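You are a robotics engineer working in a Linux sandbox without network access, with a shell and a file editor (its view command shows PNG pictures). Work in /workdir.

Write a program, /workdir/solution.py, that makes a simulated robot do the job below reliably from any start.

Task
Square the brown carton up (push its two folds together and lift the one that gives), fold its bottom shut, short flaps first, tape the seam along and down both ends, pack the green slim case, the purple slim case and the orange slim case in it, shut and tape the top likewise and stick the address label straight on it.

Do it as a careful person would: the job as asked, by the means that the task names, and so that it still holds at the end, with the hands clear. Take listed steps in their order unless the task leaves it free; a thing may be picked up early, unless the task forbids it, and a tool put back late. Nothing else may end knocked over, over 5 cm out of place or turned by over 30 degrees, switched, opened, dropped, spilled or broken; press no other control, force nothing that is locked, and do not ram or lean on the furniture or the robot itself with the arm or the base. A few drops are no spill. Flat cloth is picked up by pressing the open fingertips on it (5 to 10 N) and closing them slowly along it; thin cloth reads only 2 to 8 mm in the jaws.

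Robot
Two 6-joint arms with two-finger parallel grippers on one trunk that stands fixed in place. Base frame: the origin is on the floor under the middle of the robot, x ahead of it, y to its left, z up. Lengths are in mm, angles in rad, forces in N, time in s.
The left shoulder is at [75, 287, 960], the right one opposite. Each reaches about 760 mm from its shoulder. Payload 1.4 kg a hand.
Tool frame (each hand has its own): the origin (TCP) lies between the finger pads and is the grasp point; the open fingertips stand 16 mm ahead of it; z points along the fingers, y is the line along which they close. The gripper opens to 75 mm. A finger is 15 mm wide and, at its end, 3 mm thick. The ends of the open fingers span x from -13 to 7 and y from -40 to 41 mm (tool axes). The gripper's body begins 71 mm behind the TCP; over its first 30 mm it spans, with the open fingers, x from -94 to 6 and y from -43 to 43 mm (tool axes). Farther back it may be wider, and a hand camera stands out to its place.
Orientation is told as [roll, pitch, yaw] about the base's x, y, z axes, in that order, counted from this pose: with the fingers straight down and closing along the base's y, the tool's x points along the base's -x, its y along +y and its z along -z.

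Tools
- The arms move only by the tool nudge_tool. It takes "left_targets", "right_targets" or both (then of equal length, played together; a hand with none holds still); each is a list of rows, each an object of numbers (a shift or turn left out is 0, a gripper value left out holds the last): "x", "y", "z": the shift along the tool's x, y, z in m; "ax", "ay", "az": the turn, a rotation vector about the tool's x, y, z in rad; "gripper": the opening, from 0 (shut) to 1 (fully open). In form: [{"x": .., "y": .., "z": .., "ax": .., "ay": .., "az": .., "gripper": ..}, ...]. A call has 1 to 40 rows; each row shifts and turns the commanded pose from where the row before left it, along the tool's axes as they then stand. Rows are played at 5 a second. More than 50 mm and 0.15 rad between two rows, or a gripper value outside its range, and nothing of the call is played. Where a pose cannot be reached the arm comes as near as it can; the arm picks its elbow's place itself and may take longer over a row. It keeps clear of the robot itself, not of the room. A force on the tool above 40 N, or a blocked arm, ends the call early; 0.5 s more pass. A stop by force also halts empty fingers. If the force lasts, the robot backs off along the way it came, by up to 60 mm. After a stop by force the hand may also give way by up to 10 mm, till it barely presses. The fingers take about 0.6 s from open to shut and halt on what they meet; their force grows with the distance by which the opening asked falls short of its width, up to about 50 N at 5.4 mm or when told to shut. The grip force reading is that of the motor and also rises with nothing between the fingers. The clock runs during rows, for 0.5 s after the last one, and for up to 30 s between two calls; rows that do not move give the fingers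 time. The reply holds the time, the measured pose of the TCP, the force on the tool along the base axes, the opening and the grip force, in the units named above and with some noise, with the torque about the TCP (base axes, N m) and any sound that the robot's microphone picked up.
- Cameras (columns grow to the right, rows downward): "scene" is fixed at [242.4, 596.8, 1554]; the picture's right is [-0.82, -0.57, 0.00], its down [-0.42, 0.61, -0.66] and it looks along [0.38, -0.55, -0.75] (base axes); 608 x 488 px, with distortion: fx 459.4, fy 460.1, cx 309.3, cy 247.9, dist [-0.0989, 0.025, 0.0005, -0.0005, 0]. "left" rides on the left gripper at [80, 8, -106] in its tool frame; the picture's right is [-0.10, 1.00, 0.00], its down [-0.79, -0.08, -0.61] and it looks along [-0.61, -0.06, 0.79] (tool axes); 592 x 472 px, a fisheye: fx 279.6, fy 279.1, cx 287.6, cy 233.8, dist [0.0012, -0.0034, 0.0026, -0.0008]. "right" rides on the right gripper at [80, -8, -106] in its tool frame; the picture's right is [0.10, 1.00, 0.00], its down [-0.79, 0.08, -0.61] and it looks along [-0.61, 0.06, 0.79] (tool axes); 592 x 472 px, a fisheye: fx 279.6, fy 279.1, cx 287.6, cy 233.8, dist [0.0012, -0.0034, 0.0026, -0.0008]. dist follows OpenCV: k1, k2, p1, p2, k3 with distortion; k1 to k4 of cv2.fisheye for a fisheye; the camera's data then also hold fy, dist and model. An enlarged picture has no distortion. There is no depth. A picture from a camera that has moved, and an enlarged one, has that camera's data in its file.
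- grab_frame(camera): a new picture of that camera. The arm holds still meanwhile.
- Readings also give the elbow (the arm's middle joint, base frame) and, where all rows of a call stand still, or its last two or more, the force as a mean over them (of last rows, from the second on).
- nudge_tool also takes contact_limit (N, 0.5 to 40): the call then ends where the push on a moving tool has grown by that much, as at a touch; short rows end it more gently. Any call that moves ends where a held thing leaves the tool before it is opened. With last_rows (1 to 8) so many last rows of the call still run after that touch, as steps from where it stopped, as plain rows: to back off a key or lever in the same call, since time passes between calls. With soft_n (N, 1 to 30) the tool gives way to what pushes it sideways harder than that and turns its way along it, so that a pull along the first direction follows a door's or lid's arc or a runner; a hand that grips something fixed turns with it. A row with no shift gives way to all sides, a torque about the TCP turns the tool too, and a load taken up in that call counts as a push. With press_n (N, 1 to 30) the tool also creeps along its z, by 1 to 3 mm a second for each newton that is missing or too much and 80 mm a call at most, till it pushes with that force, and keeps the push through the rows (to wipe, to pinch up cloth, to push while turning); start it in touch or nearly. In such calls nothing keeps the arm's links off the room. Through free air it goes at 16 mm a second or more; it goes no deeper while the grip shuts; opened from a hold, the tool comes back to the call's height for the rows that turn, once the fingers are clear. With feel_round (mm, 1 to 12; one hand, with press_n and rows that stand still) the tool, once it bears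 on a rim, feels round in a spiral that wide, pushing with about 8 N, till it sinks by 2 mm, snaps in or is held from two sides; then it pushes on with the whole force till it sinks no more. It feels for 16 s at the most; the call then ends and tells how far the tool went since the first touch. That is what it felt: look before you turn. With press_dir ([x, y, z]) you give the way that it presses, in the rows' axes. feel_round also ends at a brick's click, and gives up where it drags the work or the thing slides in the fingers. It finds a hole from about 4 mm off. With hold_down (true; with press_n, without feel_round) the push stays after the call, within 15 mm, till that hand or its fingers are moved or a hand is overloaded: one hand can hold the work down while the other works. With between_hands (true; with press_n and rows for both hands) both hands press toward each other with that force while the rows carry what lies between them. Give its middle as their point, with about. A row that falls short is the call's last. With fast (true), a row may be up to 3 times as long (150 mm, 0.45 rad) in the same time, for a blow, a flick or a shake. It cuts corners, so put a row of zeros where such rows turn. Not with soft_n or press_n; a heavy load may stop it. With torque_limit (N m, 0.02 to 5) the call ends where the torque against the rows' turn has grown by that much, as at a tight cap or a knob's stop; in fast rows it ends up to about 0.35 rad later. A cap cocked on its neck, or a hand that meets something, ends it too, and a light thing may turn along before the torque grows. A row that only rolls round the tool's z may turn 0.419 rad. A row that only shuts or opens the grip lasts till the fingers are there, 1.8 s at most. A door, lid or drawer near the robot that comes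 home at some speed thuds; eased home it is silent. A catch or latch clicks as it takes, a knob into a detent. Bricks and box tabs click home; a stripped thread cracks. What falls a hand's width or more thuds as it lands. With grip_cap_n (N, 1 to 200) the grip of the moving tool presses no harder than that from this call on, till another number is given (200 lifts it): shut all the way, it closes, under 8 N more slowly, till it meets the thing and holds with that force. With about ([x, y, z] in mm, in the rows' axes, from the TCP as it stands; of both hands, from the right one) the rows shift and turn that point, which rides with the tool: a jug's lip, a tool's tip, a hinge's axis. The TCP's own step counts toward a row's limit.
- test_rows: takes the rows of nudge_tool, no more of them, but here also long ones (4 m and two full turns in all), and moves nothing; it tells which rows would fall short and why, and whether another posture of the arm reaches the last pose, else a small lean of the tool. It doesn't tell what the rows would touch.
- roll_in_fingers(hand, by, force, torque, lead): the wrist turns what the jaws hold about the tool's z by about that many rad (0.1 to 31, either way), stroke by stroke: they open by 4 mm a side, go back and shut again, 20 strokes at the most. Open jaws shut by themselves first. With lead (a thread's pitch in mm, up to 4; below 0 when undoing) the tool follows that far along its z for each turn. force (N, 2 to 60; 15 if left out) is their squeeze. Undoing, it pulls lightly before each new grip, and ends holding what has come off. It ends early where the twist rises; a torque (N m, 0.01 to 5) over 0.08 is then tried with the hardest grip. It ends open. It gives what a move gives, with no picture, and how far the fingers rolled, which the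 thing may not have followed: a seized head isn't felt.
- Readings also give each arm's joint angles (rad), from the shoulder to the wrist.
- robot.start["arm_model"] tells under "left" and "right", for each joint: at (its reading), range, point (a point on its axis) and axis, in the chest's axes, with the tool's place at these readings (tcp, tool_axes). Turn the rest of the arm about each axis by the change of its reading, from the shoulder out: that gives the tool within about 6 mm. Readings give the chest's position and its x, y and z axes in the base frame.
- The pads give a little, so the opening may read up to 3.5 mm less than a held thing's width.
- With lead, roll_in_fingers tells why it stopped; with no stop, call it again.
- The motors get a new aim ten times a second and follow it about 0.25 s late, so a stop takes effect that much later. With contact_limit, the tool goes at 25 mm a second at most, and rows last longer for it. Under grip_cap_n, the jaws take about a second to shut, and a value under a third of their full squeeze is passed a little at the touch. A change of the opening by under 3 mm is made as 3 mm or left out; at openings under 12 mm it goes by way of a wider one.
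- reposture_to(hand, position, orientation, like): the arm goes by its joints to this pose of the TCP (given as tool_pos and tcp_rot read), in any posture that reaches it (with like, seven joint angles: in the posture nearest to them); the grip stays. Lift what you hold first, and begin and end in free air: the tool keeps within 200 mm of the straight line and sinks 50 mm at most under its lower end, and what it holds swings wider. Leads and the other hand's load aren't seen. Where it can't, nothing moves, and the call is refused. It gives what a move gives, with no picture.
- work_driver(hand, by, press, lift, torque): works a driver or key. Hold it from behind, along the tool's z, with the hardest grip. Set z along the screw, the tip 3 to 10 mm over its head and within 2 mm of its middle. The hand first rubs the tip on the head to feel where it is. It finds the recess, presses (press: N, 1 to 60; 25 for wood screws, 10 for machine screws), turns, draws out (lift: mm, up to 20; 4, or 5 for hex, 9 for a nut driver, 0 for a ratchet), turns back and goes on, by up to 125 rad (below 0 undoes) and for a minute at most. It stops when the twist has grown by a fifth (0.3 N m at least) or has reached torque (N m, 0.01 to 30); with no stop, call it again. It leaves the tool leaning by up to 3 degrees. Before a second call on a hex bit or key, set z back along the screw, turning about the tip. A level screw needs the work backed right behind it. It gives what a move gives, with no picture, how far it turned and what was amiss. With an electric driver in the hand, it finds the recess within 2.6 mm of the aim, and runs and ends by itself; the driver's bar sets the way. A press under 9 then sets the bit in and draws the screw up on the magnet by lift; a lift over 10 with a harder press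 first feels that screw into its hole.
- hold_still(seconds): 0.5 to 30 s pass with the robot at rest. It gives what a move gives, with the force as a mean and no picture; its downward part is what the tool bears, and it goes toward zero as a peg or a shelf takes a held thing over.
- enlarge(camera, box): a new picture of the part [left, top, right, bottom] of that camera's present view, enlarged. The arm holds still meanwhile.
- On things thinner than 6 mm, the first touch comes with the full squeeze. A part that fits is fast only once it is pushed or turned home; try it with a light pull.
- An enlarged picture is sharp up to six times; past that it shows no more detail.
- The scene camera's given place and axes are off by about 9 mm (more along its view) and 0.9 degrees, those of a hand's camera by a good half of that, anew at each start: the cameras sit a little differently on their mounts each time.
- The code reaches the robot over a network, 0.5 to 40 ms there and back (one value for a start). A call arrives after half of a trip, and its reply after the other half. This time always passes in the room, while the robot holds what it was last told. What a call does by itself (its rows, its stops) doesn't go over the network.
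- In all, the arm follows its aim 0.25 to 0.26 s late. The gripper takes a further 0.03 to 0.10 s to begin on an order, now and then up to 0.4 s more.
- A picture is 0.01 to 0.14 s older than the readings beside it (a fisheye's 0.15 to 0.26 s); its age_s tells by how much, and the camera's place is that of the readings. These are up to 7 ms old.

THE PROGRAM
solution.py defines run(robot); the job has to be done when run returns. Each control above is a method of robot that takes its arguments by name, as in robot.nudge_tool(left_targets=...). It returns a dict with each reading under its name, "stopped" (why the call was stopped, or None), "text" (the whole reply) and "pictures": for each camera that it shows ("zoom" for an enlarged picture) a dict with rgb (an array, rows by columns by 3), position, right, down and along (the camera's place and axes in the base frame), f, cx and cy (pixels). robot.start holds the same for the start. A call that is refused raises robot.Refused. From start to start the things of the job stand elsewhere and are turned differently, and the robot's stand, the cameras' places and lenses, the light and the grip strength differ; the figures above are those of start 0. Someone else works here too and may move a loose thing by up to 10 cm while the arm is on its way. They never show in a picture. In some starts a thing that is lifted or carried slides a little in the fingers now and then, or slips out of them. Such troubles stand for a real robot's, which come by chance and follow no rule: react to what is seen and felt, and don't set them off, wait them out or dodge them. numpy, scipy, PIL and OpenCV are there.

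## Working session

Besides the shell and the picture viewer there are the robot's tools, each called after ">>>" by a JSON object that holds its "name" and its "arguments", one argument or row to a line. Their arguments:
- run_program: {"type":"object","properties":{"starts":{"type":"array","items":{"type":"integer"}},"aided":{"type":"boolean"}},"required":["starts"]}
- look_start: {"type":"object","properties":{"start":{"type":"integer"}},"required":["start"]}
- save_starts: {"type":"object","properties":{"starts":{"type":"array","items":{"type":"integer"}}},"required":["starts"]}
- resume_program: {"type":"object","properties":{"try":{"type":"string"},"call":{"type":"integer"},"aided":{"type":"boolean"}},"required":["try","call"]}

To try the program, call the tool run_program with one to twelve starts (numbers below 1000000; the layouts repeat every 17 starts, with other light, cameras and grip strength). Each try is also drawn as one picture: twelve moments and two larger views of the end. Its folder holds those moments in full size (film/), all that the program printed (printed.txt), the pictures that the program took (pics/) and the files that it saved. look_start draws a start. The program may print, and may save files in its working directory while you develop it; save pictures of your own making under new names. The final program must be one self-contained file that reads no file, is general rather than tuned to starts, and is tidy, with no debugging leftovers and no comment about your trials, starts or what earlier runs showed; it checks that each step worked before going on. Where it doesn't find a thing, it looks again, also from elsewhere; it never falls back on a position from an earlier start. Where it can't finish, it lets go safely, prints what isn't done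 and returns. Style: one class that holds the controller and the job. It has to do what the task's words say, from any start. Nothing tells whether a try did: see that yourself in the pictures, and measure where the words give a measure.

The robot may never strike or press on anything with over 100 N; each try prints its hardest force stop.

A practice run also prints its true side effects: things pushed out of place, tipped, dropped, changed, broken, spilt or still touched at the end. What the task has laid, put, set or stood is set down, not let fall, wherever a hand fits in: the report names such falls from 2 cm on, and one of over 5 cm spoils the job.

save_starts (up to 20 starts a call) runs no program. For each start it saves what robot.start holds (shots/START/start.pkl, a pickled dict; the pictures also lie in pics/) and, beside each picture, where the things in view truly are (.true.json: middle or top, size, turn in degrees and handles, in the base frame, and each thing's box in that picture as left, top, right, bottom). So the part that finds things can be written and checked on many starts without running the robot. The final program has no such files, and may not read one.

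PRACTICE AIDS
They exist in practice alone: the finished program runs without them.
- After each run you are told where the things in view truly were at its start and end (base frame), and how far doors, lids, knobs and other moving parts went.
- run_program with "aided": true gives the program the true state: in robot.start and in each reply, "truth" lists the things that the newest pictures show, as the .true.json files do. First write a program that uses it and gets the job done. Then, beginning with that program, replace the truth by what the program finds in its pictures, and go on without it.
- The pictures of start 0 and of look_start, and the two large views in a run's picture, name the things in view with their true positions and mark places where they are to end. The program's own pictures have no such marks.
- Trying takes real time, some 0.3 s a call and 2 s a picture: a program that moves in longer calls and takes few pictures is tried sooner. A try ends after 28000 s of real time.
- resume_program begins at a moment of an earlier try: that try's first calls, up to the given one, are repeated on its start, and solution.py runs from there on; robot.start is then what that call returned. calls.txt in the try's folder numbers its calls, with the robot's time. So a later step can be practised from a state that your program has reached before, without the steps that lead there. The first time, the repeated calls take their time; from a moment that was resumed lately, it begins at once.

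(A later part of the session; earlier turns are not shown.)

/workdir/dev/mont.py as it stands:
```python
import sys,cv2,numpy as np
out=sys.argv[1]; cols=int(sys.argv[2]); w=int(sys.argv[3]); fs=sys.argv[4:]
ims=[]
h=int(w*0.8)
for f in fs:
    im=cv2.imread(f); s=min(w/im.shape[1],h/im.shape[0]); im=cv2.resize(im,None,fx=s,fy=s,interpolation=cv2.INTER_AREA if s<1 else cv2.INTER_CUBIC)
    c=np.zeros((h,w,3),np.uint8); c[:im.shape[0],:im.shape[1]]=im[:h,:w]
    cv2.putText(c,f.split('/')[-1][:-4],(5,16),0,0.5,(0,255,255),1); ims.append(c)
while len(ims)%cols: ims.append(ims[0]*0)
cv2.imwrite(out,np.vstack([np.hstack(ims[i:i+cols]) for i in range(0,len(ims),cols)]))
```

```bash
cd /workdir; cat src/4_motion.py; cat dev/cl.py; cat dev/h.py
```

```text
class CartonJob:
    """The controller of both arms and the job that it does."""

    def __init__(self, robot):
        self.robot = robot
        self.reading = dict(robot.start)
        self.sounds = []
        self.errors = dict(zip(CAMERAS, np.zeros(SPREAD.shape)))
        self.greys, self.places, self.twists = {}, {}, {}
        self.table = TABLE
        self.front = self.room = self.work = self.packing = self.gun_home = None
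        self.roller_at, self.aside, self.lane, self.packed, self.labelled = ROLLER, 0., 0., {}, False
        self.held, self.screens = dict.fromkeys(HANDS), []
        self.sent, self.lead, self.aim, self.wanted = {}, {}, {}, {}
        self.stand_still()

    @staticmethod
    def require(condition, trouble):
        if not condition:
            raise RuntimeError(trouble)

    # ---- Moving the arms ----

    def call(self, control, **arguments):
        try:
            reply = getattr(self.robot, control)(**arguments)
        except self.robot.Refused as refusal:
            raise RuntimeError(f'{control} was refused: {refusal}') from None
        self.reading.update({name: value for name, value in reply.items() if name != 'pictures'})
        self.sounds += [line for line in reply['text'].split('\n') if line.startswith('heard')]
        return reply

    def motors(self, hand):
        return np.delete(self.reading[hand + '_joint angles'], 2)

    def joints(self, hand):
        """The joints' true angles."""
        q = self.motors(hand)
        return q + self.errors[hand][:6] + flex(hand, q, self.sent[hand] - q)

    def point(self, hand, at=None):
        p, R = forward(hand, self.joints(hand))
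        return p + R @ (self.aim[hand].at if at is None else at)

    def opening(self, hand):
        return self.reading[hand + '_grip_width']

    def stand_still(self):
        """Takes the arms' present places as their aims, as the robot does after a stop."""
        for hand in HANDS:
            self.sent[hand], self.lead[hand] = self.motors(hand), np.zeros(6)
            self.aim_here(hand)

    def aim_here(self, hand, force=ZERO):
        self.wanted[hand] = self.joints(hand)
        p, R = forward(hand, self.wanted[hand])
        self.aim[hand] = Aim(p + R @ TIP, R, TIP, force)

    def lag_for(self, hand, q, aim):
        """The servo lag that bears the hand's load and makes the aim's force."""
        weight, centre = WEIGHTS.get(self.held[hand], (0., ZERO))
        torque = jacobian(hand, q, aim.at)[:3].T @ aim.force + weight * jacobian(hand, q, centre)[2]
        return torque / STIFFNESS

    def joint_range(self, hand):
        return LOW + self.errors[hand][:6] + .04, HIGH + self.errors[hand][:6] - .04

    def slack(self, hand, aim):
        """How far (rad) an aim keeps inside the joints' ranges, or its camera (per 200 mm) from the robot's stand."""
        q = inverse(hand, aim.p - aim.R @ aim.at, aim.R)
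        low, high = self.joint_range(hand)
        x, y, z = aim.p + aim.R @ (vec(85, 0, -126) - aim.at)
        stand = min(max(x - 190, z - 880), max(np.hypot(x - 60, abs(y) - 300) - 105, z - 1030))
        return min((q - low).min(), (high - q).min(), stand / 200)

    def clearance(self, hand, aim, *names, **places):
        return self.gap(robot_parts(hand, inverse(hand, aim.p - aim.R @ aim.at, aim.R), aim.grip or 0), *names, **places)

    def gap(self, parts, *names, **places):
        """How far these convex parts keep from these things, where they lie or at the places given."""
        points = np.vstack([(part + part[:, None]).reshape(-1, 3) / 2 for part in parts])
        places.update({name: self.places[name] for name in names})
        local = {name: (points - place[:3]) @ turn(UP, place[3]) for name, place in places.items()}
        return min(np.maximum(low - local[name], local[name] - high).max(1).min() for name in places for low, high in BOXES[name])

    def roomiest(self, hand, aims, enough=.15):
        """The first aim with enough slack, or else the one with the most."""
        return max(aims, key=lambda aim: min(self.slack(hand, aim), enough))

    def solve(self, hand, aim, near):
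        """True joint angles for an aim. Where the joints run out, the tool's axes give way before its point does."""
        q = inverse(hand, aim.p - aim.R @ aim.at, aim.R)
        low, high = self.joint_range(hand)
        if (q > low).all() and (q < high).all():
            return q
        q, weights = np.clip(near, low, high), vec(1, 1, 1, .03, .03, .03)
        for _ in range(30):
            p, R = forward(hand, q)
            miss = np.r_[(aim.p - p - R @ aim.at) / 1000, rotvec(aim.R @ R.T)] * weights
            system = np.vstack([jacobian(hand, q, aim.at) * weights[:, None], .01 * np.eye(6)])
            bounds = np.maximum(low - q, -.2), np.minimum(high - q, .2)
            step = lsq_linear(system, np.r_[miss, np.zeros(6)], bounds, 'bvls').x
            q = q + step
            if abs(step).max() < 5e-4:
                break
        return q

    def command_for(self, hand, q, aim):
        """Motor angles that bring the joints to q against friction, load and the aim's force."""
        self.lead[hand] = np.clip(self.lead[hand] + 12 * (q - self.wanted[hand]), np.minimum(FRICTION_DOWN, self.lead[hand]),
                                  np.maximum(FRICTION_UP, self.lead[hand]))
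        self.wanted[hand] = q
        lag = self.lead[hand] + self.lag_for(hand, q, aim)
        return np.clip(q - self.errors[hand][:6] - flex(hand, q, lag) + lag, LOW + .003, HIGH - .003)

    def leg(self, ends, step, swing, by_joints):
        """The motor angles of each hand on its way to its next aim."""
        starts, count = {}, 1
        for hand, end in ends.items():
            old, q = self.aim[hand], self.wanted[hand]
            start = Aim(old.p + old.R @ (end.at - old.at), old.R, end.at, old.force)
            spin = rotvec(start.R.T @ end.R)
            travel = self.solve(hand, end, np.clip(inverse(hand, end.p - end.R @ end.at, end.R), LOW, HIGH)) - q if by_joints else 0
            starts[hand] = start, spin, q, travel
            count = max(count, length(end.p - start.p) / step, length(end.force - start.force) / 4,
                        np.degrees(max(length(spin), np.abs(travel).max())) / swing)
        count = int(np.ceil(count - 1e-6))
        for share in np.arange(1, count + 1) / count:
            row = {}
            for hand, (start, spin, q, travel) in starts.items():
                end = self.aim[hand] = ends[hand]
                aim = Aim(start.p + share * (end.p - start.p), start.R @ matrix(share * spin), end.at,
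                          start.force + share * (end.force - start.force))
                q = q + share * travel if by_joints else self.solve(hand, aim, self.wanted[hand])
                row[hand] = self.command_for(hand, q, aim), end.grip
            yield row

    def rows_to(self, targets):
        """Rows for nudge_tool that lead to these motor angles, each within the tool's limits."""
        count = 1
        while True:
            rows = {hand: [] for hand in targets}
            for hand, (q, grip) in targets.items():
                poses = [forward(hand, angles) for angles in np.linspace(self.sent[hand], q, count + 1)]
                for (p0, R0), (p1, R1) in zip(poses, poses[1:]):
                    rows[hand].append(np.r_[R0.T @ (p1 - p0) / 1000, rotvec(R0.T @ R1)].round(9))
            if all(length(row[:3]) < .049 and length(row[3:]) < .148 for hand in rows for row in rows[hand]):
                break
            count += 1
        for hand, (q, grip) in targets.items():
            self.sent[hand] = q
            opening = {} if grip is None else {'gripper': float(np.clip(grip / 75, 0, 1))}
            rows[hand] = [dict(zip(('x', 'y', 'z', 'ax', 'ay', 'az'), row.tolist()), **opening) for row in rows[hand]]
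        return rows

    def move(self, left=None, right=None, step=25, swing=6, rest=1, by_joints=False, again=True, **options):
        """Takes each hand through its aim or list of aims, `step` mm and `swing` degrees a row at most."""
        ways = {hand: [way] if isinstance(way, Aim) else list(way) for hand, way in zip(HANDS, (left, right)) if way}
        rows = {hand: [] for hand in ways}
        for i in range(max(map(len, ways.values()))):
            for targets in self.leg({hand: way[min(i, len(way) - 1)] for hand, way in ways.items()}, step, swing, by_joints):
                for hand, more in self.rows_to(targets).items():
                    rows[hand] += more
        rows = {hand: rows[hand] + [{'x': 0.}] * rest for hand in rows}
        for first in range(0, len(next(iter(rows.values()))), 40):
            reply = self.call('nudge_tool', **{hand + '_targets': rows[hand][first:first + 40] for hand in rows}, **options)
            if reply['stopped']:
                self.stand_still()
                raise RuntimeError(f"the arms were stopped: {reply['stopped']}")
            if 'out of reach' in reply['text']:
                self.regain_command(*ways)
                miss = max(length(self.point(hand, way[-1].at) - way[-1].p) for hand, way in ways.items())
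                self.require(miss < (70 if again else 25), 'an arm could not reach its place')
                if again:
                    self.move(**{hand: way[-1] for hand, way in ways.items()}, step=step, rest=rest, again=False, **options)
                return

    def regain_command(self, *hands):
        """Orders the arms to where they stand, so that their command is known again after rows that fell short."""
        for hand in hands:
            self.sent[hand], self.lead[hand] = self.motors(hand), np.zeros(6)
            self.call('reposture_to', hand=hand, position=list(self.reading[hand + '_tool_pos']),
                      orientation=list(self.reading[hand + '_tcp_rot']), like=list(self.reading[hand + '_joint angles']))
            self.aim_here(hand)

    def go(self, hand, *aims, **options):
        self.move(**{hand: aims}, **options)

    def together(self, *stages, **options):
        """Moves through stages that each hold an aim for both hands."""
        self.move(**{hand: [stage[hand] for stage in stages] for hand in stages[0]}, **options)

    def grip(self, hands, opening, cap=200):
        self.move(**{hand: shifted(self.aim[hand], grip=opening) for hand in hands}, rest=5, grip_cap_n=cap)

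    def settle(self, *hands, within=1.2):
        """Corrects what friction has left of the way to the aims, and learns each joint's lag either way as it does."""
        ways, opposite = {hand: np.sign(self.lead[hand]) * (abs(self.lead[hand]) > .004) for hand in hands}, {}
        for turns in range(7):
            off = [hand for hand in hands if length(self.point(hand) - self.aim[hand].p) > within + 2 * (turns > 3)]
            if not off:
                return
            for hand in off:
                miss = self.wanted[hand] - self.joints(hand)
                lag, way = self.lead[hand] + miss, np.where(abs(miss) < .002, ways[hand], np.sign(miss))
                guess = np.clip(lag + .85 * np.sign(miss) * (FRICTION_UP - FRICTION_DOWN), .7 * FRICTION_DOWN, .7 * FRICTION_UP)
                known = opposite.setdefault(hand, np.full(6, np.nan))
                lead = np.where(way == ways[hand], lag, np.where(np.isnan(known), guess, known))
                opposite[hand], ways[hand] = np.where(way * ways[hand] < 0, lag, known), way
                self.lead[hand] = np.clip(np.where(abs(miss) < .002, self.lead[hand], lead), 2.2 * FRICTION_DOWN, 2.2 * FRICTION_UP)
            self.move(**{hand: shifted(self.aim[hand]) for hand in off})

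    def has_arrived(self, hand, within=7):
        """Whether nothing has held the hand off its aim or above it."""
        miss = self.point(hand) - self.aim[hand].p
        return length(np.maximum(miss, (-np.inf, -np.inf, 0))) < within

    def straddle(self, hand, above, down, thing):
        """Lowers the open fingers round a thing; where one of them lands on it, tries a little to either side."""
        for aside in (0, 6, -6):
            for aim in above, down:
                self.go(hand, shifted(aim, aside * aim.R[:, 1], grip=aim.grip), step=12 if aim is down else 25)
                self.settle(hand, within=2.3)
            if self.has_arrived(hand):
                return
        raise RuntimeError(f'the hand did not get down round the {thing}')

    def push(self, hand):
        """The force at the aim's point that the arm exerts beyond friction and load."""
        q, aim = self.motors(hand), self.aim[hand]
        lag = self.sent[hand] - q - self.lead[hand] - self.lag_for(hand, q, aim._replace(force=ZERO))
        J = jacobian(hand, q, aim.at)[:3]
        return np.linalg.solve(J @ (J.T / STIFFNESS[:, None]), J @ lag)

    def touch(self, aims, way, force, search=24):
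        """Moves each hand on from its aim along `way` till it is held back, and presses there with `force`."""
        going = dict(aims)
        for depth in range(4, search + 1, 5):
            self.move(**{hand: shifted(aim, way * depth) for hand, aim in going.items()}, step=8)
            going = {hand: aim for hand, aim in going.items() if (self.aim[hand].p - self.point(hand)) @ way < 3.5}
            if not going:
                break
        self.require(not going, 'a hand did not meet what it reached for')
        self.move(**{hand: shifted(aim, way * ((self.point(hand) - aim.p) @ way), force=aim.force + way * force)
                     for hand, aim in aims.items()})

    def posture(self, hand, degrees, grip=0):
        return Aim(*forward(hand, np.radians(degrees)), ZERO, grip=grip)

    def park(self, *hands, grip=0):
        self.move(**{hand: self.posture(hand, SURVEY[hand][0], grip) for hand in hands}, by_joints=True)
        self.regain_command(*hands)

    # ---- Calibration ----

    def look(self, camera):
        """A new picture with the camera's true place and axes."""
        shot = dict(self.call('grab_frame', camera=camera)['pictures'][camera], camera=camera, table=self.greys.get(camera))
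        shot['arms'] = {hand: (self.joints(hand), self.opening(hand)) for hand in HANDS}
        poses = {hand: forward(hand, self.joints(hand)) for hand in HANDS}
        shot['screens'] = [part @ R.T + p for hand, (p, R) in poses.items() for part in HELD.get(self.held[hand], ())]
        place, axes = shot['position'], np.column_stack([shot['right'], shot['down'], shot['along']])
        if camera in HANDS:
            p, R = self.reading[camera + '_tool_pos'], self.reading[camera + '_tcp_rot']
            R = Rotation.from_euler('xyz', R).as_matrix() @ FINGERS_DOWN
            place, axes = R.T @ (place - p), R.T @ axes
            shot['angles'] = self.joints(camera) - self.errors[camera][:6]
        shot['mount'] = place, Rotation.from_matrix(axes).as_matrix()
        return self.placed(shot, self.errors[camera])

    @staticmethod
    def placed(shot, error):
        p, R = forward(shot['camera'], shot['angles'] + error[:6]) if 'angles' in shot else (ZERO, np.eye(3))
        place, axes = shot['mount']
        return dict(shot, place=p + R @ (place + error[6:9]), axes=R @ matrix(error[9:12]) @ axes, stretch=error[12])

    def survey(self):
        """Pictures of the room from many postures of both arms."""
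        self.park(*HANDS)
        shots = [self.look('scene')]
        for hand in HANDS:
            for degrees in SURVEY[hand][1:]:
                self.go(hand, self.posture(hand, degrees), by_joints=True, step=45, swing=8, rest=2)
                shots.append(self.look(hand))
            self.park(hand)
        return shots

    def calibrate(self):
        """Fits the joint offsets and camera mounts so that all sightings of each landmark meet."""
        shots = self.survey()
        picture, landmark, ray = sightings(shots)
        camera = np.array([CAMERAS.index(shot['camera']) for shot in shots])
        angle = np.arccos(ray[:, 2]) + 1e-9
        free = np.flatnonzero(SPREAD)

        def errors(x):
            return np.bincount(free, x * SPREAD.flat[free], SPREAD.size).reshape(SPREAD.shape)

        def misses(x, weights):
            error = errors(x)
            views = [self.placed(shot, error[c]) for shot, c in zip(shots, camera)]
            wide = angle * (1 + error[camera[picture], 12])
            local = np.column_stack([ray[:, :2] * (np.sin(wide) / np.sin(angle))[:, None], np.cos(wide)])
            directions = (np.array([view['axes'] for view in views])[picture] @ local[:, :, None])[:, :, 0]
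            return ray_misses(np.array([view['place'] for view in views])[picture], directions, landmark, weights ** 2)

        def residuals(x, weights, scale):
            return np.r_[(misses(x, weights) * weights[:, None]).ravel() / (5 * scale), x]

        x, weights = np.zeros(len(free)), np.ones(len(ray))
        for scale in np.geomspace(.04, .002, 12):
            for _ in range(3):
                miss = np.linalg.norm(misses(x, weights), axis=1)
                weights = 1 / (1 + (miss / (2 * scale)) ** 2)
            now = residuals(x, weights, scale)
            J = np.array([residuals(x + 1e-3 * nudge, weights, scale) - now for nudge in np.eye(len(x))]).T * 1e3
            x = x - np.linalg.solve(J.T @ J, J.T @ now)
        self.require(np.median(miss) < .005, 'the cameras could not be calibrated')
        self.errors = dict(zip(CAMERAS, errors(x)))
        for hand in HANDS:
            self.aim_here(hand)
        self.greys = {camera: table_colour(self.look(camera)) for camera in CAMERAS}
"""load pictures of a clean run (no calibration): shots in the reading's frame"""
import sys,json,glob; sys.path.insert(0,'/workdir')
from core import *
def load(run,n,grey=None):
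    f=glob.glob(f'/workdir/runs/{run}/pics/{n:03d}_*.png')[0]; j=json.load(open(f[:-3]+'json'))
    s=dict(j,rgb=cv2.imread(f)[:,:,::-1].copy(),camera=f[:-4].split('_')[-1],arms={},screens=[],stretch=0,place=vec(*j['position']),axes=np.column_stack([j['right'],j['down'],j['along']]))
    s.setdefault('model','distortion'); s['table']=grey
    return s
def tool(s):
    """tool pose from the nominal mount"""
    sg=1 if s['camera']=='left' else -1
    M=Rotation.from_matrix(np.column_stack([(-.1*sg,1,0),(-.79,-.08*sg,-.61),(-.61,-.06*sg,.79)])).as_matrix()
    R=s['axes']@M.T; return s['place']-R@vec(80,8*sg,-106),R
"""dev harness: logging, pictures, truth, checkpoints"""
import sys,os,pickle,copy,inspect,time,traceback
sys.path[:0]=['/workdir','/workdir/dev']
_src=''.join(open(f).read() for f in sorted(__import__('glob').glob('/workdir/src/[0-9]*.py')))
open('core_used.py','w').write(_src); sys.path.insert(0,os.getcwd()); sys.dont_write_bytecode=True
from core_used import *
np.set_printoptions(precision=1,suppress=True,linewidth=200)
def I(v): return str(np.round(np.asarray(v,float)).astype(int).tolist()).replace(' ','')
SKIP=('robot','lf','tf')
class Dev(CartonJob):
    def __init__(s,robot,resume=None):
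        s.n=0; s.lf=open('log.txt','w'); s.tf=open('trace.txt','w'); s.truth={}; s.fresh={}
        CartonJob.__init__(s,robot); s.note(robot.start)
        if resume:
            t,c=resume; d=pickle.load(open(f'/workdir/runs/{t}/ck{c}.pk','rb')); s.__dict__.update(d); s.reading.update({k:v for k,v in robot.start.items() if k!='pictures'})
            for f in d.get('extra',{}): pass
    def note(s,r):
        if r.get('truth') is not None:
            s.fresh={t['name']:t for t in r['truth']}; s.truth.update(s.fresh)
    def log(s,*a): print(*a,file=s.lf,flush=True); print('==',*a,file=s.tf,flush=True)
    def ck(s,tag=''):
        pickle.dump({k:v for k,v in s.__dict__.items() if k not in SKIP},open(f'ck{s.n}.pk','wb')); s.log('CK',s.n,tag,'t%.0f'%s.reading['clock'])
    def call(s,control,**k):
        r=CartonJob.call(s,control,**k); s.n+=1; s.note(r)
        if control=='nudge_tool' and s.held['left']:
            o=[]
            for h in HANDS:
                (p,R),(p2,R2)=forward(h,s.sent[h]),forward(h,s.motors(h)); o+=[I(p-p2),'%.0f %.2f'%(length(p-p2),length(rotvec(R@R2.T))),'F',s.reading[h+'_force'],'%.1f'%length(vec(*s.reading[h+'_force']))]
            print('      lag',s.n,len(k.get('left_targets',[])),*o,'STOP' if r['stopped'] else '',file=s.tf)
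        for l in r['text'].split('\n'):
            if not l.startswith(('clock','stops so','left_','right_','chest','left joints','right joints')) and l.strip() and control!='grab_frame': (s.log if not l.startswith('heard') else lambda *a:print(*a,file=s.tf))('  #%d>>'%s.n,l[:170])
        return r
    def where(s):
        return '<'.join(f'{f.function}:{f.lineno}' for f in inspect.stack(0)[2:6] if f.function not in('go','together','move','grip','run','<module>','look','where'))[:60]
    def move(s,left=None,right=None,**k):
        try: CartonJob.move(s,left,right,**k)
        finally:
            for h,w in zip(HANDS,(left,right)):
                if w:
                    a=s.aim[h]; R=forward(h,s.joints(h))[1]
                    print(f"#{s.n} t{s.reading['clock']:.0f} {s.where()} {h[0]} p{I(s.point(h))} e{I(s.point(h)-a.p)} r{I(np.degrees(rotvec(R@a.R.T)))} F{I(s.push(h))} g{s.opening(h):.0f} m{s.slack(h,a):.2f}",file=s.tf,flush=True)
    def look(s,camera,name=None):
        shot=CartonJob.look(s,camera); nm=f'p{s.n:03d}_{name or camera}'
        if not getattr(s,'nopics',0):
            cv2.imwrite(nm+'.png',shot['rgb'][:,:,::-1]); pickle.dump(dict(shot,truth=s.fresh,where=s.where()),open(nm+'.pkl','wb'))
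        return shot
    def T(s,name=''): return s.truth[('brown carton '+name).strip()]
    def flaps(s,end='bottom'): return ' '.join('%s%.0f'%(n[0],s.truth.get(f'brown carton {n} {end} flap',{'now':-99})['now']) for n in('left','right','front','back'))+' sq%.0f'%s.T('left wall')['now']
    def spot(s,name,shots,near=None):
        p=CartonJob.spot(s,name,shots,near); tn={'flat carton':'brown carton','tape gun':'red tape gun'}.get(name,name.replace(' case',' slim case')); t=s.truth.get(tn); o=''
        if t and p is not None:
            c=vec(*t['centre']); yaw=t['yaw']
            if name=='flat carton': c=c+turn(UP,yaw)@vec(85,0,0)
            if name=='tape gun': c=c+turn(UP,yaw)@vec(-91,-16,0)
            if name in('flat carton','address label'): yaw+=90
            o='d'+I([*(p[:2]-c[:2]),(p[3]-yaw+90)%180-90])
        print('spot',name,None if p is None else I(p),o,'q%.2f'%QL[-1],file=s.tf if p is not None else s.lf,flush=True); return p
    def match(s,shape,g,*a,**k):
        p=CartonJob.match(s,shape,g,*a,**k); print('follow#%d'%s.n,shape.__name__,None if p is None else I(p),'q',np.round(QL[-len(g):],2).tolist(),'l',np.round(LL[-len(g):],2).tolist(),s.tru(),file=s.tf if p is not None or 'lies_open' in s.where() else s.lf,flush=True); return p
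    def tru(s):
        try:
            f,k,l,r=(vec(*s.T(n)['centre']) for n in('','back wall','left wall','right wall')); c=(f+k+l+r)/4; v=f-k; v*=np.sign(v[1])
            return 'TRUE '+I([*c,heading(v)-90])+' B '+s.flaps()+' T '+s.flaps('top')[:-5]
        except KeyError: return 'TRUE ?'
import core_used as _C
QL=[0];LL=[0]; _fit,_lo=_C.fit,_C.leftover
def _f(*a,**k):
    r=_fit(*a,**k); QL.append(float(r[1])); return r
def _l(*a,**k):
    r=_lo(*a,**k); LL.append(float(r)); return r
_C.fit,_C.leftover=_f,_l
def steps(s,*names):
    for n in names:
        getattr(s,n)(); s.ck(n+' '+s.tru())
def go(robot,fn,resume=None,cls=Dev):
    s=cls(robot,resume)
    try: fn(s)
    except Exception as e: s.log('EXC',repr(e),[f'{f.name}:{f.lineno}' for f in traceback.extract_tb(e.__traceback__)[1:]]); print('EXC',repr(e)[:150])
def auto(robot,plan,redo=0,cls=Dev):
    """plan: list of step names or callables; a resumed run goes on after the step of its checkpoint"""
    import glob
    res=None
    if robot.start['clock']>1:
        c=[]
        for f in sorted(glob.glob('/workdir/runs/*/ck*.pk'))[::-1][:400]:
            try: d=pickle.load(open(f,'rb')); r=d['reading']
            except Exception: continue
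            c.append((abs(r['clock']-robot.start['clock'])/10+sum(length(vec(*r[h+'_tool_pos'])-robot.start[h+'_tool_pos']) for h in HANDS),len(c),f,d['n']))
        e,_,f,n=min(c); res=f.split('/')[-2],n
    def main(s):
        if res: s.log('resumed',res,'%.2f'%e)
        k=plan.count(0)
        for i,st in list(enumerate(plan))[k:]:
            s.nopics=st=='calibrate'
            if isinstance(st,str): n,*a=st.split(':'); getattr(s,n)(*a)
            else: st(s)
            s.stage=i+1; s.ck((st if isinstance(st,str) else st.__name__)+' '+s.tru())
    go(robot,main,res,cls)
def _fo(s,hand,flap,a,b,_f=CartonJob.fold_on):
    try: _f(s,hand,flap,a,b)
    finally:
        if s.truth: s.note(s.call('grab_frame',camera='scene')); print('   ',flap,b,'tw',s.twists[flap],s.tru(),file=s.tf)
Dev.fold_on=_fo
def _ro(s,aim,n,f,_f=CartonJob.roll):
    k=len(s.sounds); r=_f(s,aim,n,f); c,u,v=s.box(); B=np.c_[u,v,UP]
    snd=[x[7:] for x in s.sounds[k:]]
    print('    roll',I((s.point('left')-c-52.5*UP)@B),I(s.push('left')@B),I((s.point('right')-c-52.5*UP)@B),snd,troller(s) if s.truth and DEEP[0] and (DEEP[0]>1 or n[2]<.5 or s.on_carton('left')[0]>80) else '',file=s.tf); return r
DEEP=[0]
def troller(s):
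    s.note(s.call('grab_frame',camera='scene')); t=s.fresh.get('red tape gun')
    if not t or 'centre' not in t: return '?'
    try:
        z=forward('left',s.joints('left'))[1][:,2]; a=unit(vec(*t['centre'])-t['handles'][0]); b=unit(cross(z,a)); x=a*cos(9.7)+b*sin(9.7); y=cross(z,x); p=vec(*t['centre'])+141.5*x+50.5*y
        f,k,l,r=(vec(*s.T(n)['centre']) for n in('','back wall','left wall','right wall')); c=(f+k+l+r)/4; v=unit(f-k); v*=np.sign(v[1]); u=unit(l-r); u*=np.sign(u[0]); w=cross(u,v)
        return 'T'+I((p-c-52.5*w)@np.c_[u,v,w])+' tilt%.0f'%np.degrees(u[2])
    except Exception as e: return repr(e)
Dev.roll=_ro
def inhand(s):
    if not s.truth: return
    s.looks(('scene','left')); t=s.fresh.get('red tape gun')
    if t:
        p,R=forward('left',s.joints('left')); s.log('gun centre',I((vec(*t['centre'])-p)@R),'(45,-16,0) handle',[I((vec(*h)-p)@R) for h in t.get('handles',[])],'(-46,0,0) w',s.opening('left'))
def unfold(s,shot,name):
    m,u,v=s.box(); top=m+52.5*UP; o=[]
    for c,a,hl in((top-113.5*u-50*UP,UP,50),(top,u,114),(top+113.5*u-50*UP,-UP,50)):
        g=plane(c,a,v,hl,88,1); o.append(np.dstack([sample(shot,shot['rgb'][:,:,k].astype(np.float32),g) for k in(2,1,0)]))
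    cv2.imwrite(name+'.png',np.hstack(o).astype(np.uint8))
def chk(s):
    s.find_carton((90,90,90,90)); m,u,v=s.box(); top=m+52.5*UP
    unfold(s,s.look('scene'),'u0')
    a=Aim(top+135*u+100*v+20*UP,leaned(u+.5*v,10*v)); s.go('left',shifted(a,60*UP),by_joints=True); s.go('left',a,rest=2); unfold(s,s.look('left'),'u1'); s.retreat('left'); s.park('left')
    a=Aim(top-125*u-100*v+20*UP,leaned(-u-.5*v,-10*v)); s.go('right',shifted(a,60*UP),by_joints=True); s.go('right',a,rest=2); unfold(s,s.look('right'),'u2'); s.retreat('right'); s.park('right')

def _cg(s,_f=CartonJob.check_gun):
    try: _f(s)
    finally: print('    gun',np.round(s.roller_at-ROLLER,1),'q%.2f'%QL[-1],file=s.tf)
Dev.check_gun=_cg

def _w(name,ck=True):
    f=getattr(Dev,name)
    def g(s,*a,**k):
        s.nopics=name=='calibrate'
        try: r=f(s,*a,**k)
        except RuntimeError as e:
            if not getattr(e,'seen',0): e.seen=1; s.log('ERR #%d'%s.n,e,[f'{x.name}:{x.lineno}' for x in traceback.extract_tb(e.__traceback__)[1:] if x.name not in('g','require')],s.tru())
            raise
        if ck: s.ck(name+('' if r is None else '='+str(r))+' '+s.tru())
        else: print('--',name,r,file=s.tf)
        return r
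    setattr(Dev,name,g)
for _n in 'calibrate set_up seal set_upright pack label let_go'.split(): _w(_n)
for _n in 'take_stock drag_flat square stand_up carry shove draw_case slide_gun fold_short_flaps hold_seam tape_near_end tape_seam tape_far_end lay_gun_down check_tape turn_over look_inside take_case put_case take_label lay_label label_is_on tape_is_up'.split(): _w(_n,False)
def full(robot,first=0,pre=None,last=99):
    """the whole job, or from step `first` of a resumed run"""
    def job(s):
        if pre: pre(s)
        st=s.steps(); s.steps=lambda:dict(list(st.items())[first:last]); 
        try: s.run()
        finally: del s.steps
    auto(robot,[job] if not first else [0,job])
SKIP=SKIP+('steps',)
def _lf(s,_f=CartonJob.label_in_fingers):
    r=_f(s); print('    label in fingers',np.round(r,1),'q%.2f'%QL[-1],file=s.tf); return r
Dev.label_in_fingers=_lf
def _cf(s,name,_f=CartonJob.case_in_fingers):
    r=_f(s,name); t=s.fresh.get(name.replace(' case',' slim case')); p,R=forward('right',s.joints('right'))
    s.log('    case in fingers',name,np.round(r,1),np.round(QL[-3:],2).tolist(),t and I((vec(*t['centre'])-p)@R-TIP+(22,0,3))); return r
Dev.case_in_fingers=_cf
_ts=_C.tape_shown
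def _t(shots,top,u,v):
    r=_ts(shots,top,u,v); print('tape',[np.round(x,2).tolist() for x in r],I(top),file=open('tape.txt','a'))
    for x in shots: print('   ',x['camera'],[np.round(y,2).tolist() for y in _ts([x],top,u,v)],file=open('tape.txt','a'))
    return r
_C.tape_shown=_t
```

```bash
cd /workdir; cat runs/138_start138/printed.txt; ls runs/138_start138/pics | grep png | tail -50 | tr '\n' ' '; echo; tail -150 runs/138_start138/calls.txt | cut -c1-120 | head -20; echo; cat runs/138_start143/printed.txt; sed -n 735,812p runs/138_start143/calls.txt | cut -c1-170; ls runs/138_start143/pics | grep png | tail -110 | head -40 | tr '\n' ' '
```

```text
Trouble: the tape has a gap.
Trouble: the label does not lie straight on the carton.
Trouble: the label does not lie straight on the carton.
Trouble: the label does not lie straight on the carton.
Trouble: the label does not lie straight on the carton.
Trouble: the label does not lie straight on the carton.
Trouble: the label does not lie straight on the carton.
Not done: sticking the label on.
833_left.png 834_right.png 835_scene.png 836_scene.png 837_left.png 849_right.png 852_left.png 853_right.png 854_scene.png 855_left.png 856_right.png 857_scene.png 858_left.png 859_right.png 860_scene.png 861_left.png 862_right.png 863_scene.png 865_left.png 866_right.png 867_scene.png 882_left.png 883_right.png 884_scene.png 885_left.png 886_right.png 887_scene.png 904_left.png 905_right.png 906_scene.png 920_scene.png 921_right.png 924_scene.png 925_right.png 945_left.png 946_right.png 947_scene.png 948_left.png 949_right.png 950_scene.png 964_scene.png 965_left.png 977_scene.png 978_left.png 979_scene.png 980_left.png 982_scene.png 983_left.png 989_left.png 991_left.png 
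1133 1693.0 s nudge_tool
1134 1701.7 s nudge_tool
1135 1704.1 s nudge_tool
1136 1706.5 s nudge_tool
1137 1710.6 s nudge_tool
1138 1711.4 s reposture_to
1139 1711.4 s grab_frame
1140 1711.5 s grab_frame
1141 1711.5 s grab_frame
1142 1713.8 s hold_still
1143 1715.3 s nudge_tool
1144 1716.5 s nudge_tool
1145 1717.6 s nudge_tool
1146 1718.8 s nudge_tool
1147 1719.5 s reposture_to
1148 1720.7 s nudge_tool
1149 1721.4 s reposture_to
1150 1725.4 s nudge_tool
1151 1727.6 s nudge_tool
1152 1728.5 s nudge_tool

Trouble: the arms were stopped: stopped in row 7 (left hand): the held thing left the tool; the commanded pose is now the measured one.
Trouble: the tape gun was not found.
Trouble: the tape gun was not found.
Trouble: the tape gun was not found.
Trouble: the tape gun was not found.
Trouble: the tape gun was not found.
Trouble: the tape gun was not found.
Trouble: the tape gun was not found.
Trouble: the tape gun was not found.
Trouble: the tape gun was not found.
Trouble: the tape gun was not found.
Trouble: the tape gun was not found.
Not done: shutting and taping the top, sticking the label on, putting the tape gun back.
735 1094.4 s nudge_tool
736 1095.3 s nudge_tool
737 1096.5 s nudge_tool
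738 1097.6 s nudge_tool
739 1098.5 s nudge_tool
740 1099.6 s nudge_tool
741 1100.7 s nudge_tool
742 1101.9 s nudge_tool
743 1103.2 s nudge_tool
744 1104.3 s nudge_tool
745 1105.6 s nudge_tool
746 1108.6 s nudge_tool
747 1111.3 s nudge_tool
748 1114.0 s nudge_tool
749 1114.8 s reposture_to
750 1118.5 s nudge_tool
751 1122.5 s nudge_tool
752 1124.5 s nudge_tool
753 1126.0 s hold_still
754 1127.5 s nudge_tool
755 1128.5 s nudge_tool
756 1131.0 s nudge_tool
757 1134.3 s nudge_tool
758 1135.1 s reposture_to
759 1136.2 s nudge_tool
760 1136.9 s reposture_to
761 1136.9 s grab_frame
762 1137.0 s grab_frame
763 1137.0 s grab_frame
764 1142.9 s nudge_tool
765 1145.9 s nudge_tool
766 1145.9 s grab_frame
767 1145.9 s grab_frame
768 1145.9 s grab_frame
769 1153.8 s nudge_tool
770 1153.8 s grab_frame
771 1153.8 s grab_frame
772 1153.9 s grab_frame
773 1161.1 s nudge_tool
774 1161.1 s grab_frame
775 1161.2 s grab_frame
776 1161.2 s grab_frame
777 1171.9 s nudge_tool
778 1173.1 s nudge_tool
779 1174.6 s hold_still
780 1176.2 s nudge_tool
781 1177.3 s nudge_tool
782 1178.4 s nudge_tool
783 1179.5 s nudge_tool
784 1180.3 s reposture_to
785 1181.4 s nudge_tool
786 1182.1 s reposture_to
787 1182.1 s grab_frame
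788 1182.2 s grab_frame
789 1182.2 s grab_frame
790 1188.8 s nudge_tool
791 1191.8 s nudge_tool
792 1191.8 s grab_frame
793 1191.8 s grab_frame
794 1191.8 s grab_frame
795 1199.8 s nudge_tool
796 1199.9 s grab_frame
797 1199.9 s grab_frame
798 1199.9 s grab_frame
799 1209.0 s nudge_tool
800 1209.0 s grab_frame
801 1209.0 s grab_frame
802 1209.0 s grab_frame
803 1220.1 s nudge_tool
804 1221.2 s nudge_tool
805 1222.7 s hold_still
806 1224.2 s nudge_tool
807 1225.4 s nudge_tool
808 1226.3 s nudge_tool
809 1227.4 s nudge_tool
810 1228.2 s reposture_to
811 1229.3 s nudge_tool
812 1230.0 s reposture_to
690_right.png 691_scene.png 708_scene.png 709_left.png 720_scene.png 721_left.png 722_scene.png 723_left.png 725_scene.png 726_left.png 735_left.png 737_left.png 754_right.png 761_left.png 795_left.png 796_right.png 797_scene.png 800_left.png 801_right.png 802_scene.png 804_left.png 805_right.png 806_scene.png 808_left.png 809_right.png 810_scene.png 821_left.png 822_right.png 823_scene.png 826_left.png 827_right.png 828_scene.png 830_left.png 831_right.png 832_scene.png 834_left.png 835_right.png 836_scene.png 847_left.png 848_right.png 
```

View /workdir/runs/138_start138/film.png

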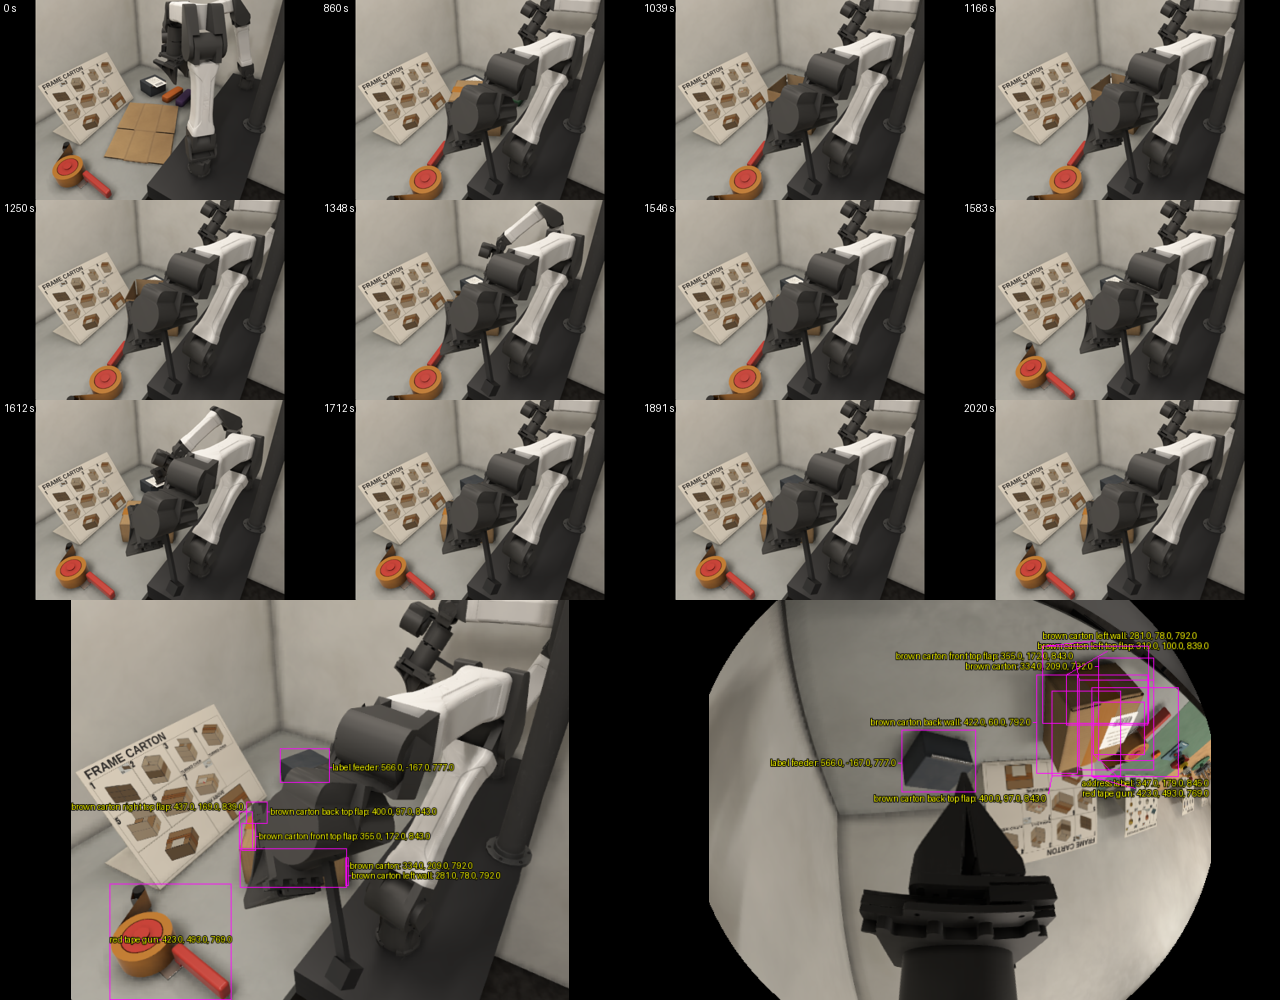

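```bash
cd /workdir; ls runs/138_start138/pics | grep png | sort -n | tail -75 | tr '\n' ' '; grep -n grab_frame runs/138_start138/calls.txt | tail -75 | awk '{print $1,$2}' | cut -d: -f2 | tr '\n' ';'
```

```text
950_scene.png 964_scene.png 965_left.png 977_scene.png 978_left.png 979_scene.png 980_left.png 982_scene.png 983_left.png 989_left.png 991_left.png 1015_right.png 1022_left.png 1054_left.png 1055_right.png 1056_scene.png 1059_left.png 1065_right.png 1070_scene.png 1071_right.png 1074_left.png 1075_right.png 1076_scene.png 1077_scene.png 1078_left.png 1080_scene.png 1081_left.png 1094_left.png 1095_right.png 1096_scene.png 1097_left.png 1098_right.png 1099_scene.png 1100_left.png 1101_right.png 1102_scene.png 1104_left.png 1105_right.png 1106_scene.png 1116_left.png 1117_right.png 1118_scene.png 1119_left.png 1120_right.png 1121_scene.png 1123_left.png 1124_right.png 1125_scene.png 1134_scene.png 1135_left.png 1137_scene.png 1138_left.png 1140_scene.png 1141_left.png 1173_left.png 1174_right.png 1175_scene.png 1199_left.png 1200_right.png 1201_scene.png 1225_left.png 1226_right.png 1227_scene.png 1251_left.png 1252_right.png 1253_scene.png 1277_left.png 1278_right.png 1279_scene.png 1303_left.png 1304_right.png 1305_scene.png 1314_left.png 1315_right.png 1316_scene.png 917 1347.5;931 1366.0;932 1366.0;944 1391.5;945 1391.6;946 1391.9;947 1392.0;949 1396.6;950 1396.7;956 1409.7;958 1417.6;982 1456.4;989 1463.6;1020 1514.2;1021 1514.2;1022 1514.3;1025 1520.8;1031 1532.4;1036 1541.7;1037 1541.8;1040 1546.2;1041 1546.2;1042 1546.3;1043 1548.3;1044 1548.3;1046 1556.7;1047 1556.8;1060 1580.3;1061 1580.3;1062 1580.4;1063 1582.3;1064 1582.4;1065 1582.4;1066 1583.0;1067 1583.1;1068 1583.1;1070 1588.8;1071 1588.9;1072 1589.0;1082 1606.6;1083 1606.7;1084 1606.7;1085 1607.4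;1086 1607.4;1087 1607.5;1089 1612.3;1090 1612.3;1091 1612.4;1100 1626.9;1101 1627.0;1103 1631.2;1104 1631.3;1106 1635.8;1107 1635.9;1139 1711.4;1140 1711.5;1141 1711.5;1165 1771.4;1166 1771.5;1167 1771.5;1191 1831.0;1192 1831.0;1193 1831.1;1217 1890.8;1218 1890.9;1219 1890.9;1243 1950.6;1244 1950.6;1245 1950.7;1269 2010.0;1270 2010.1;1271 2010.1;1280 2020.1;1281 2020.2;1282 2020.2;
```

```bash
cd /workdir/runs/138_start138/pics; python3 ../../../dev/mont.py /tmp/m.png 4 440 1119_left.png 1120_right.png 1121_scene.png 1123_left.png 1134_scene.png 1135_left.png 1137_scene.png 1138_left.png 1140_scene.png 1141_left.png 1173_left.png 1174_right.png; cd /workdir; cat src/6_open.py | sed -n 1,400p | grep -n "def find_carton" -A25
```

```text
(no output)
```

View /tmp/m.png

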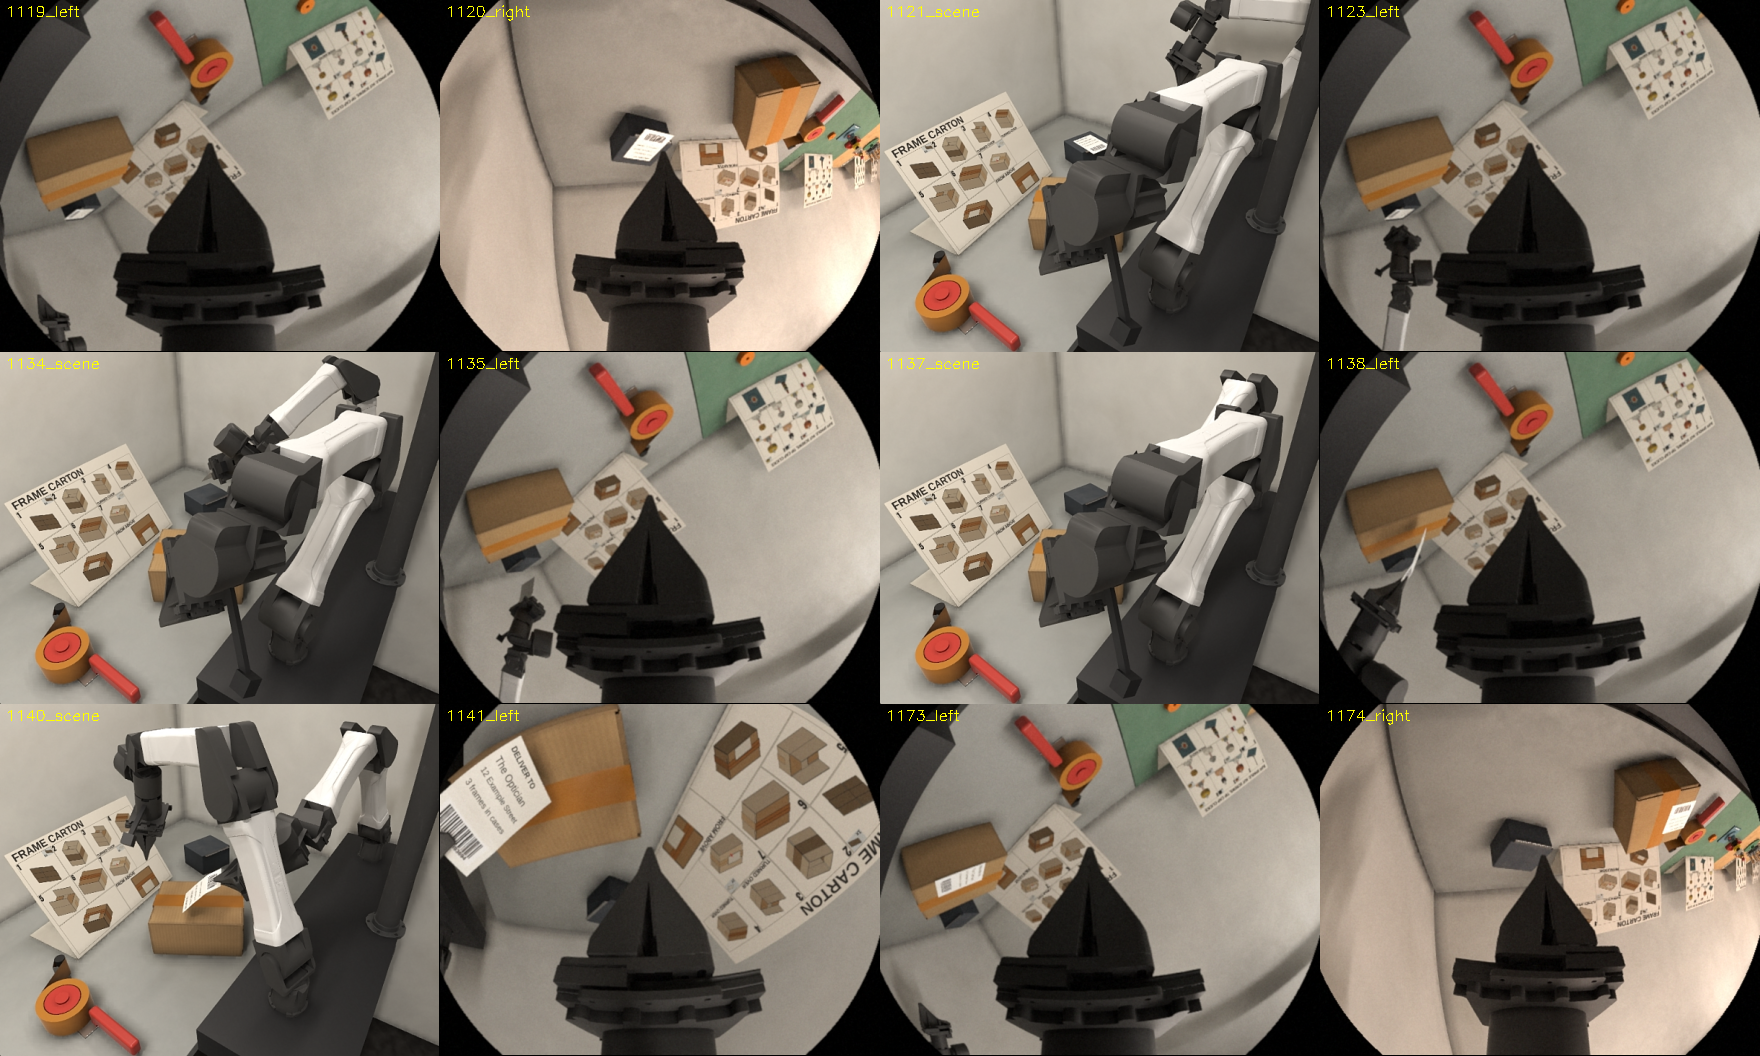

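```bash
cd /workdir/runs/138_start143/pics; python3 ../../../dev/mont.py /tmp/m.png 3 592 737_left.png 761_left.png 795_left.png 797_scene.png 800_left.png 802_scene.png 804_left.png 808_left.png 810_scene.png; cd /workdir; grep -n "def find_carton" -A22 src/*.py | cut -d- -f3- ; grep -n "def take_stock" -A28 src/*.py| cut -d- -f3-
```

```text
src/7_close.py:7:    def find_carton(self, *flaps, cameras=CAMERAS):
        """Follows the standing carton, whose upper flaps are as before, or else at one of these sets of angles."""
        guesses = [np.r_[self.places['carton'][:5], angles] for angles in flaps or [self.places['carton'][5:]]]
        self.places['carton'] = self.follow(standing_shape, guesses, STANDING_STEPS, cameras)
        return self.places['carton']

    @staticmethod
    def skid(way, rise, swing=0., roll=0.):
        """Tool axes with which the fingers' sloping edge climbs from their tips toward `way` by `rise`."""
        edge = unit(way * cos(rise) + UP * sin(rise) + cross(UP, way) * np.tan(np.radians(swing)))
        side = unit(cross(UP, edge))
        return turn(edge, roll) @ np.column_stack([edge, side, cross(edge, side)]) @ np.array([SKID, Y, cross(SKID, Y)])

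    def on_flap(self, flap, angle, lift=None, twist=None):
        """The fingers' sloping edge presses on the edge of a flap folded by `angle`, or hovers over it by `lift`."""
        middle, u, v = self.box()
        inward, away, high = {'far': (-u, 108, 47), 'near': (u, 108, 47), 'left': (-v, 86, 50.5), 'right': (v, 86, 50.5)}[flap]
        angles, *columns = np.transpose(FOLDS[flap])
        offset, rise, swing, roll, reach, force = (np.interp(angle, angles, column) for column in columns)
        side, face = cross(UP, inward), UP * sin(angle) - inward * cos(angle)
        hinge = middle - inward * away + UP * high + side * offset
        R = self.skid(-v if flap == 'right' else inward, rise, swing + (self.twists[flap] if twist is None else twist), roll)
        tip = 86 * (UP * cos(angle) + inward * sin(angle)) + 2 * face - reach * R @ SKID
src/6_open.py:4:    def take_stock(self):
        """Finds all things, and chooses where between them the carton is worked on."""
        shots = self.looks()
        for name in THINGS:
            self.find(name, shots=shots)
        self.table = self.places['flat carton'][2]
        self.front = min(self.footprint(name)[:, 0].min() for name in THINGS)
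        self.require(room_from(self.footprint('address label')) < 40, 'the table has no free room to work on the carton')
        self.gun_home = self.places['tape gun']
        for name in CASES * 2:
            if room_from(self.footprint(name)) > -40:
                self.drag_case(name, lambda place: self.way_out(name, place))
                self.find(name)
        right = np.vstack([self.footprint(name) for name in (*CASES, 'address label')])
        x = np.clip(self.front + 100, 385, 440)
        y = np.clip((right[:, 1] + 157 - .7 * abs(right[:, 0] - x + 32)).max(), 65, 110)
        self.room = room_from(right), self.footprint('tape gun')[:, 1].min() - 10
        self.work = vec(x, y, 23 + .09 * (x - 385))
        self.packing = vec(np.clip(self.front + 60, 385, 410), np.clip(self.room[0] + 112, 15, 50), 0)

    def footprint(self, name):
        if name == 'address label':
            return lying(block((-57, 86), (-60, 60), (0,)), *self.places[name])
        return np.vstack(THINGS[name][1](*self.places[name]))

    def way_out(self, name, place):
        """The nearest place outside the carton's room to which a case slides without meeting anything."""
        others = [other for other in THINGS if other != name]
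        least = min(self.gap(case_shape(*place), *others), 12) - 3
```

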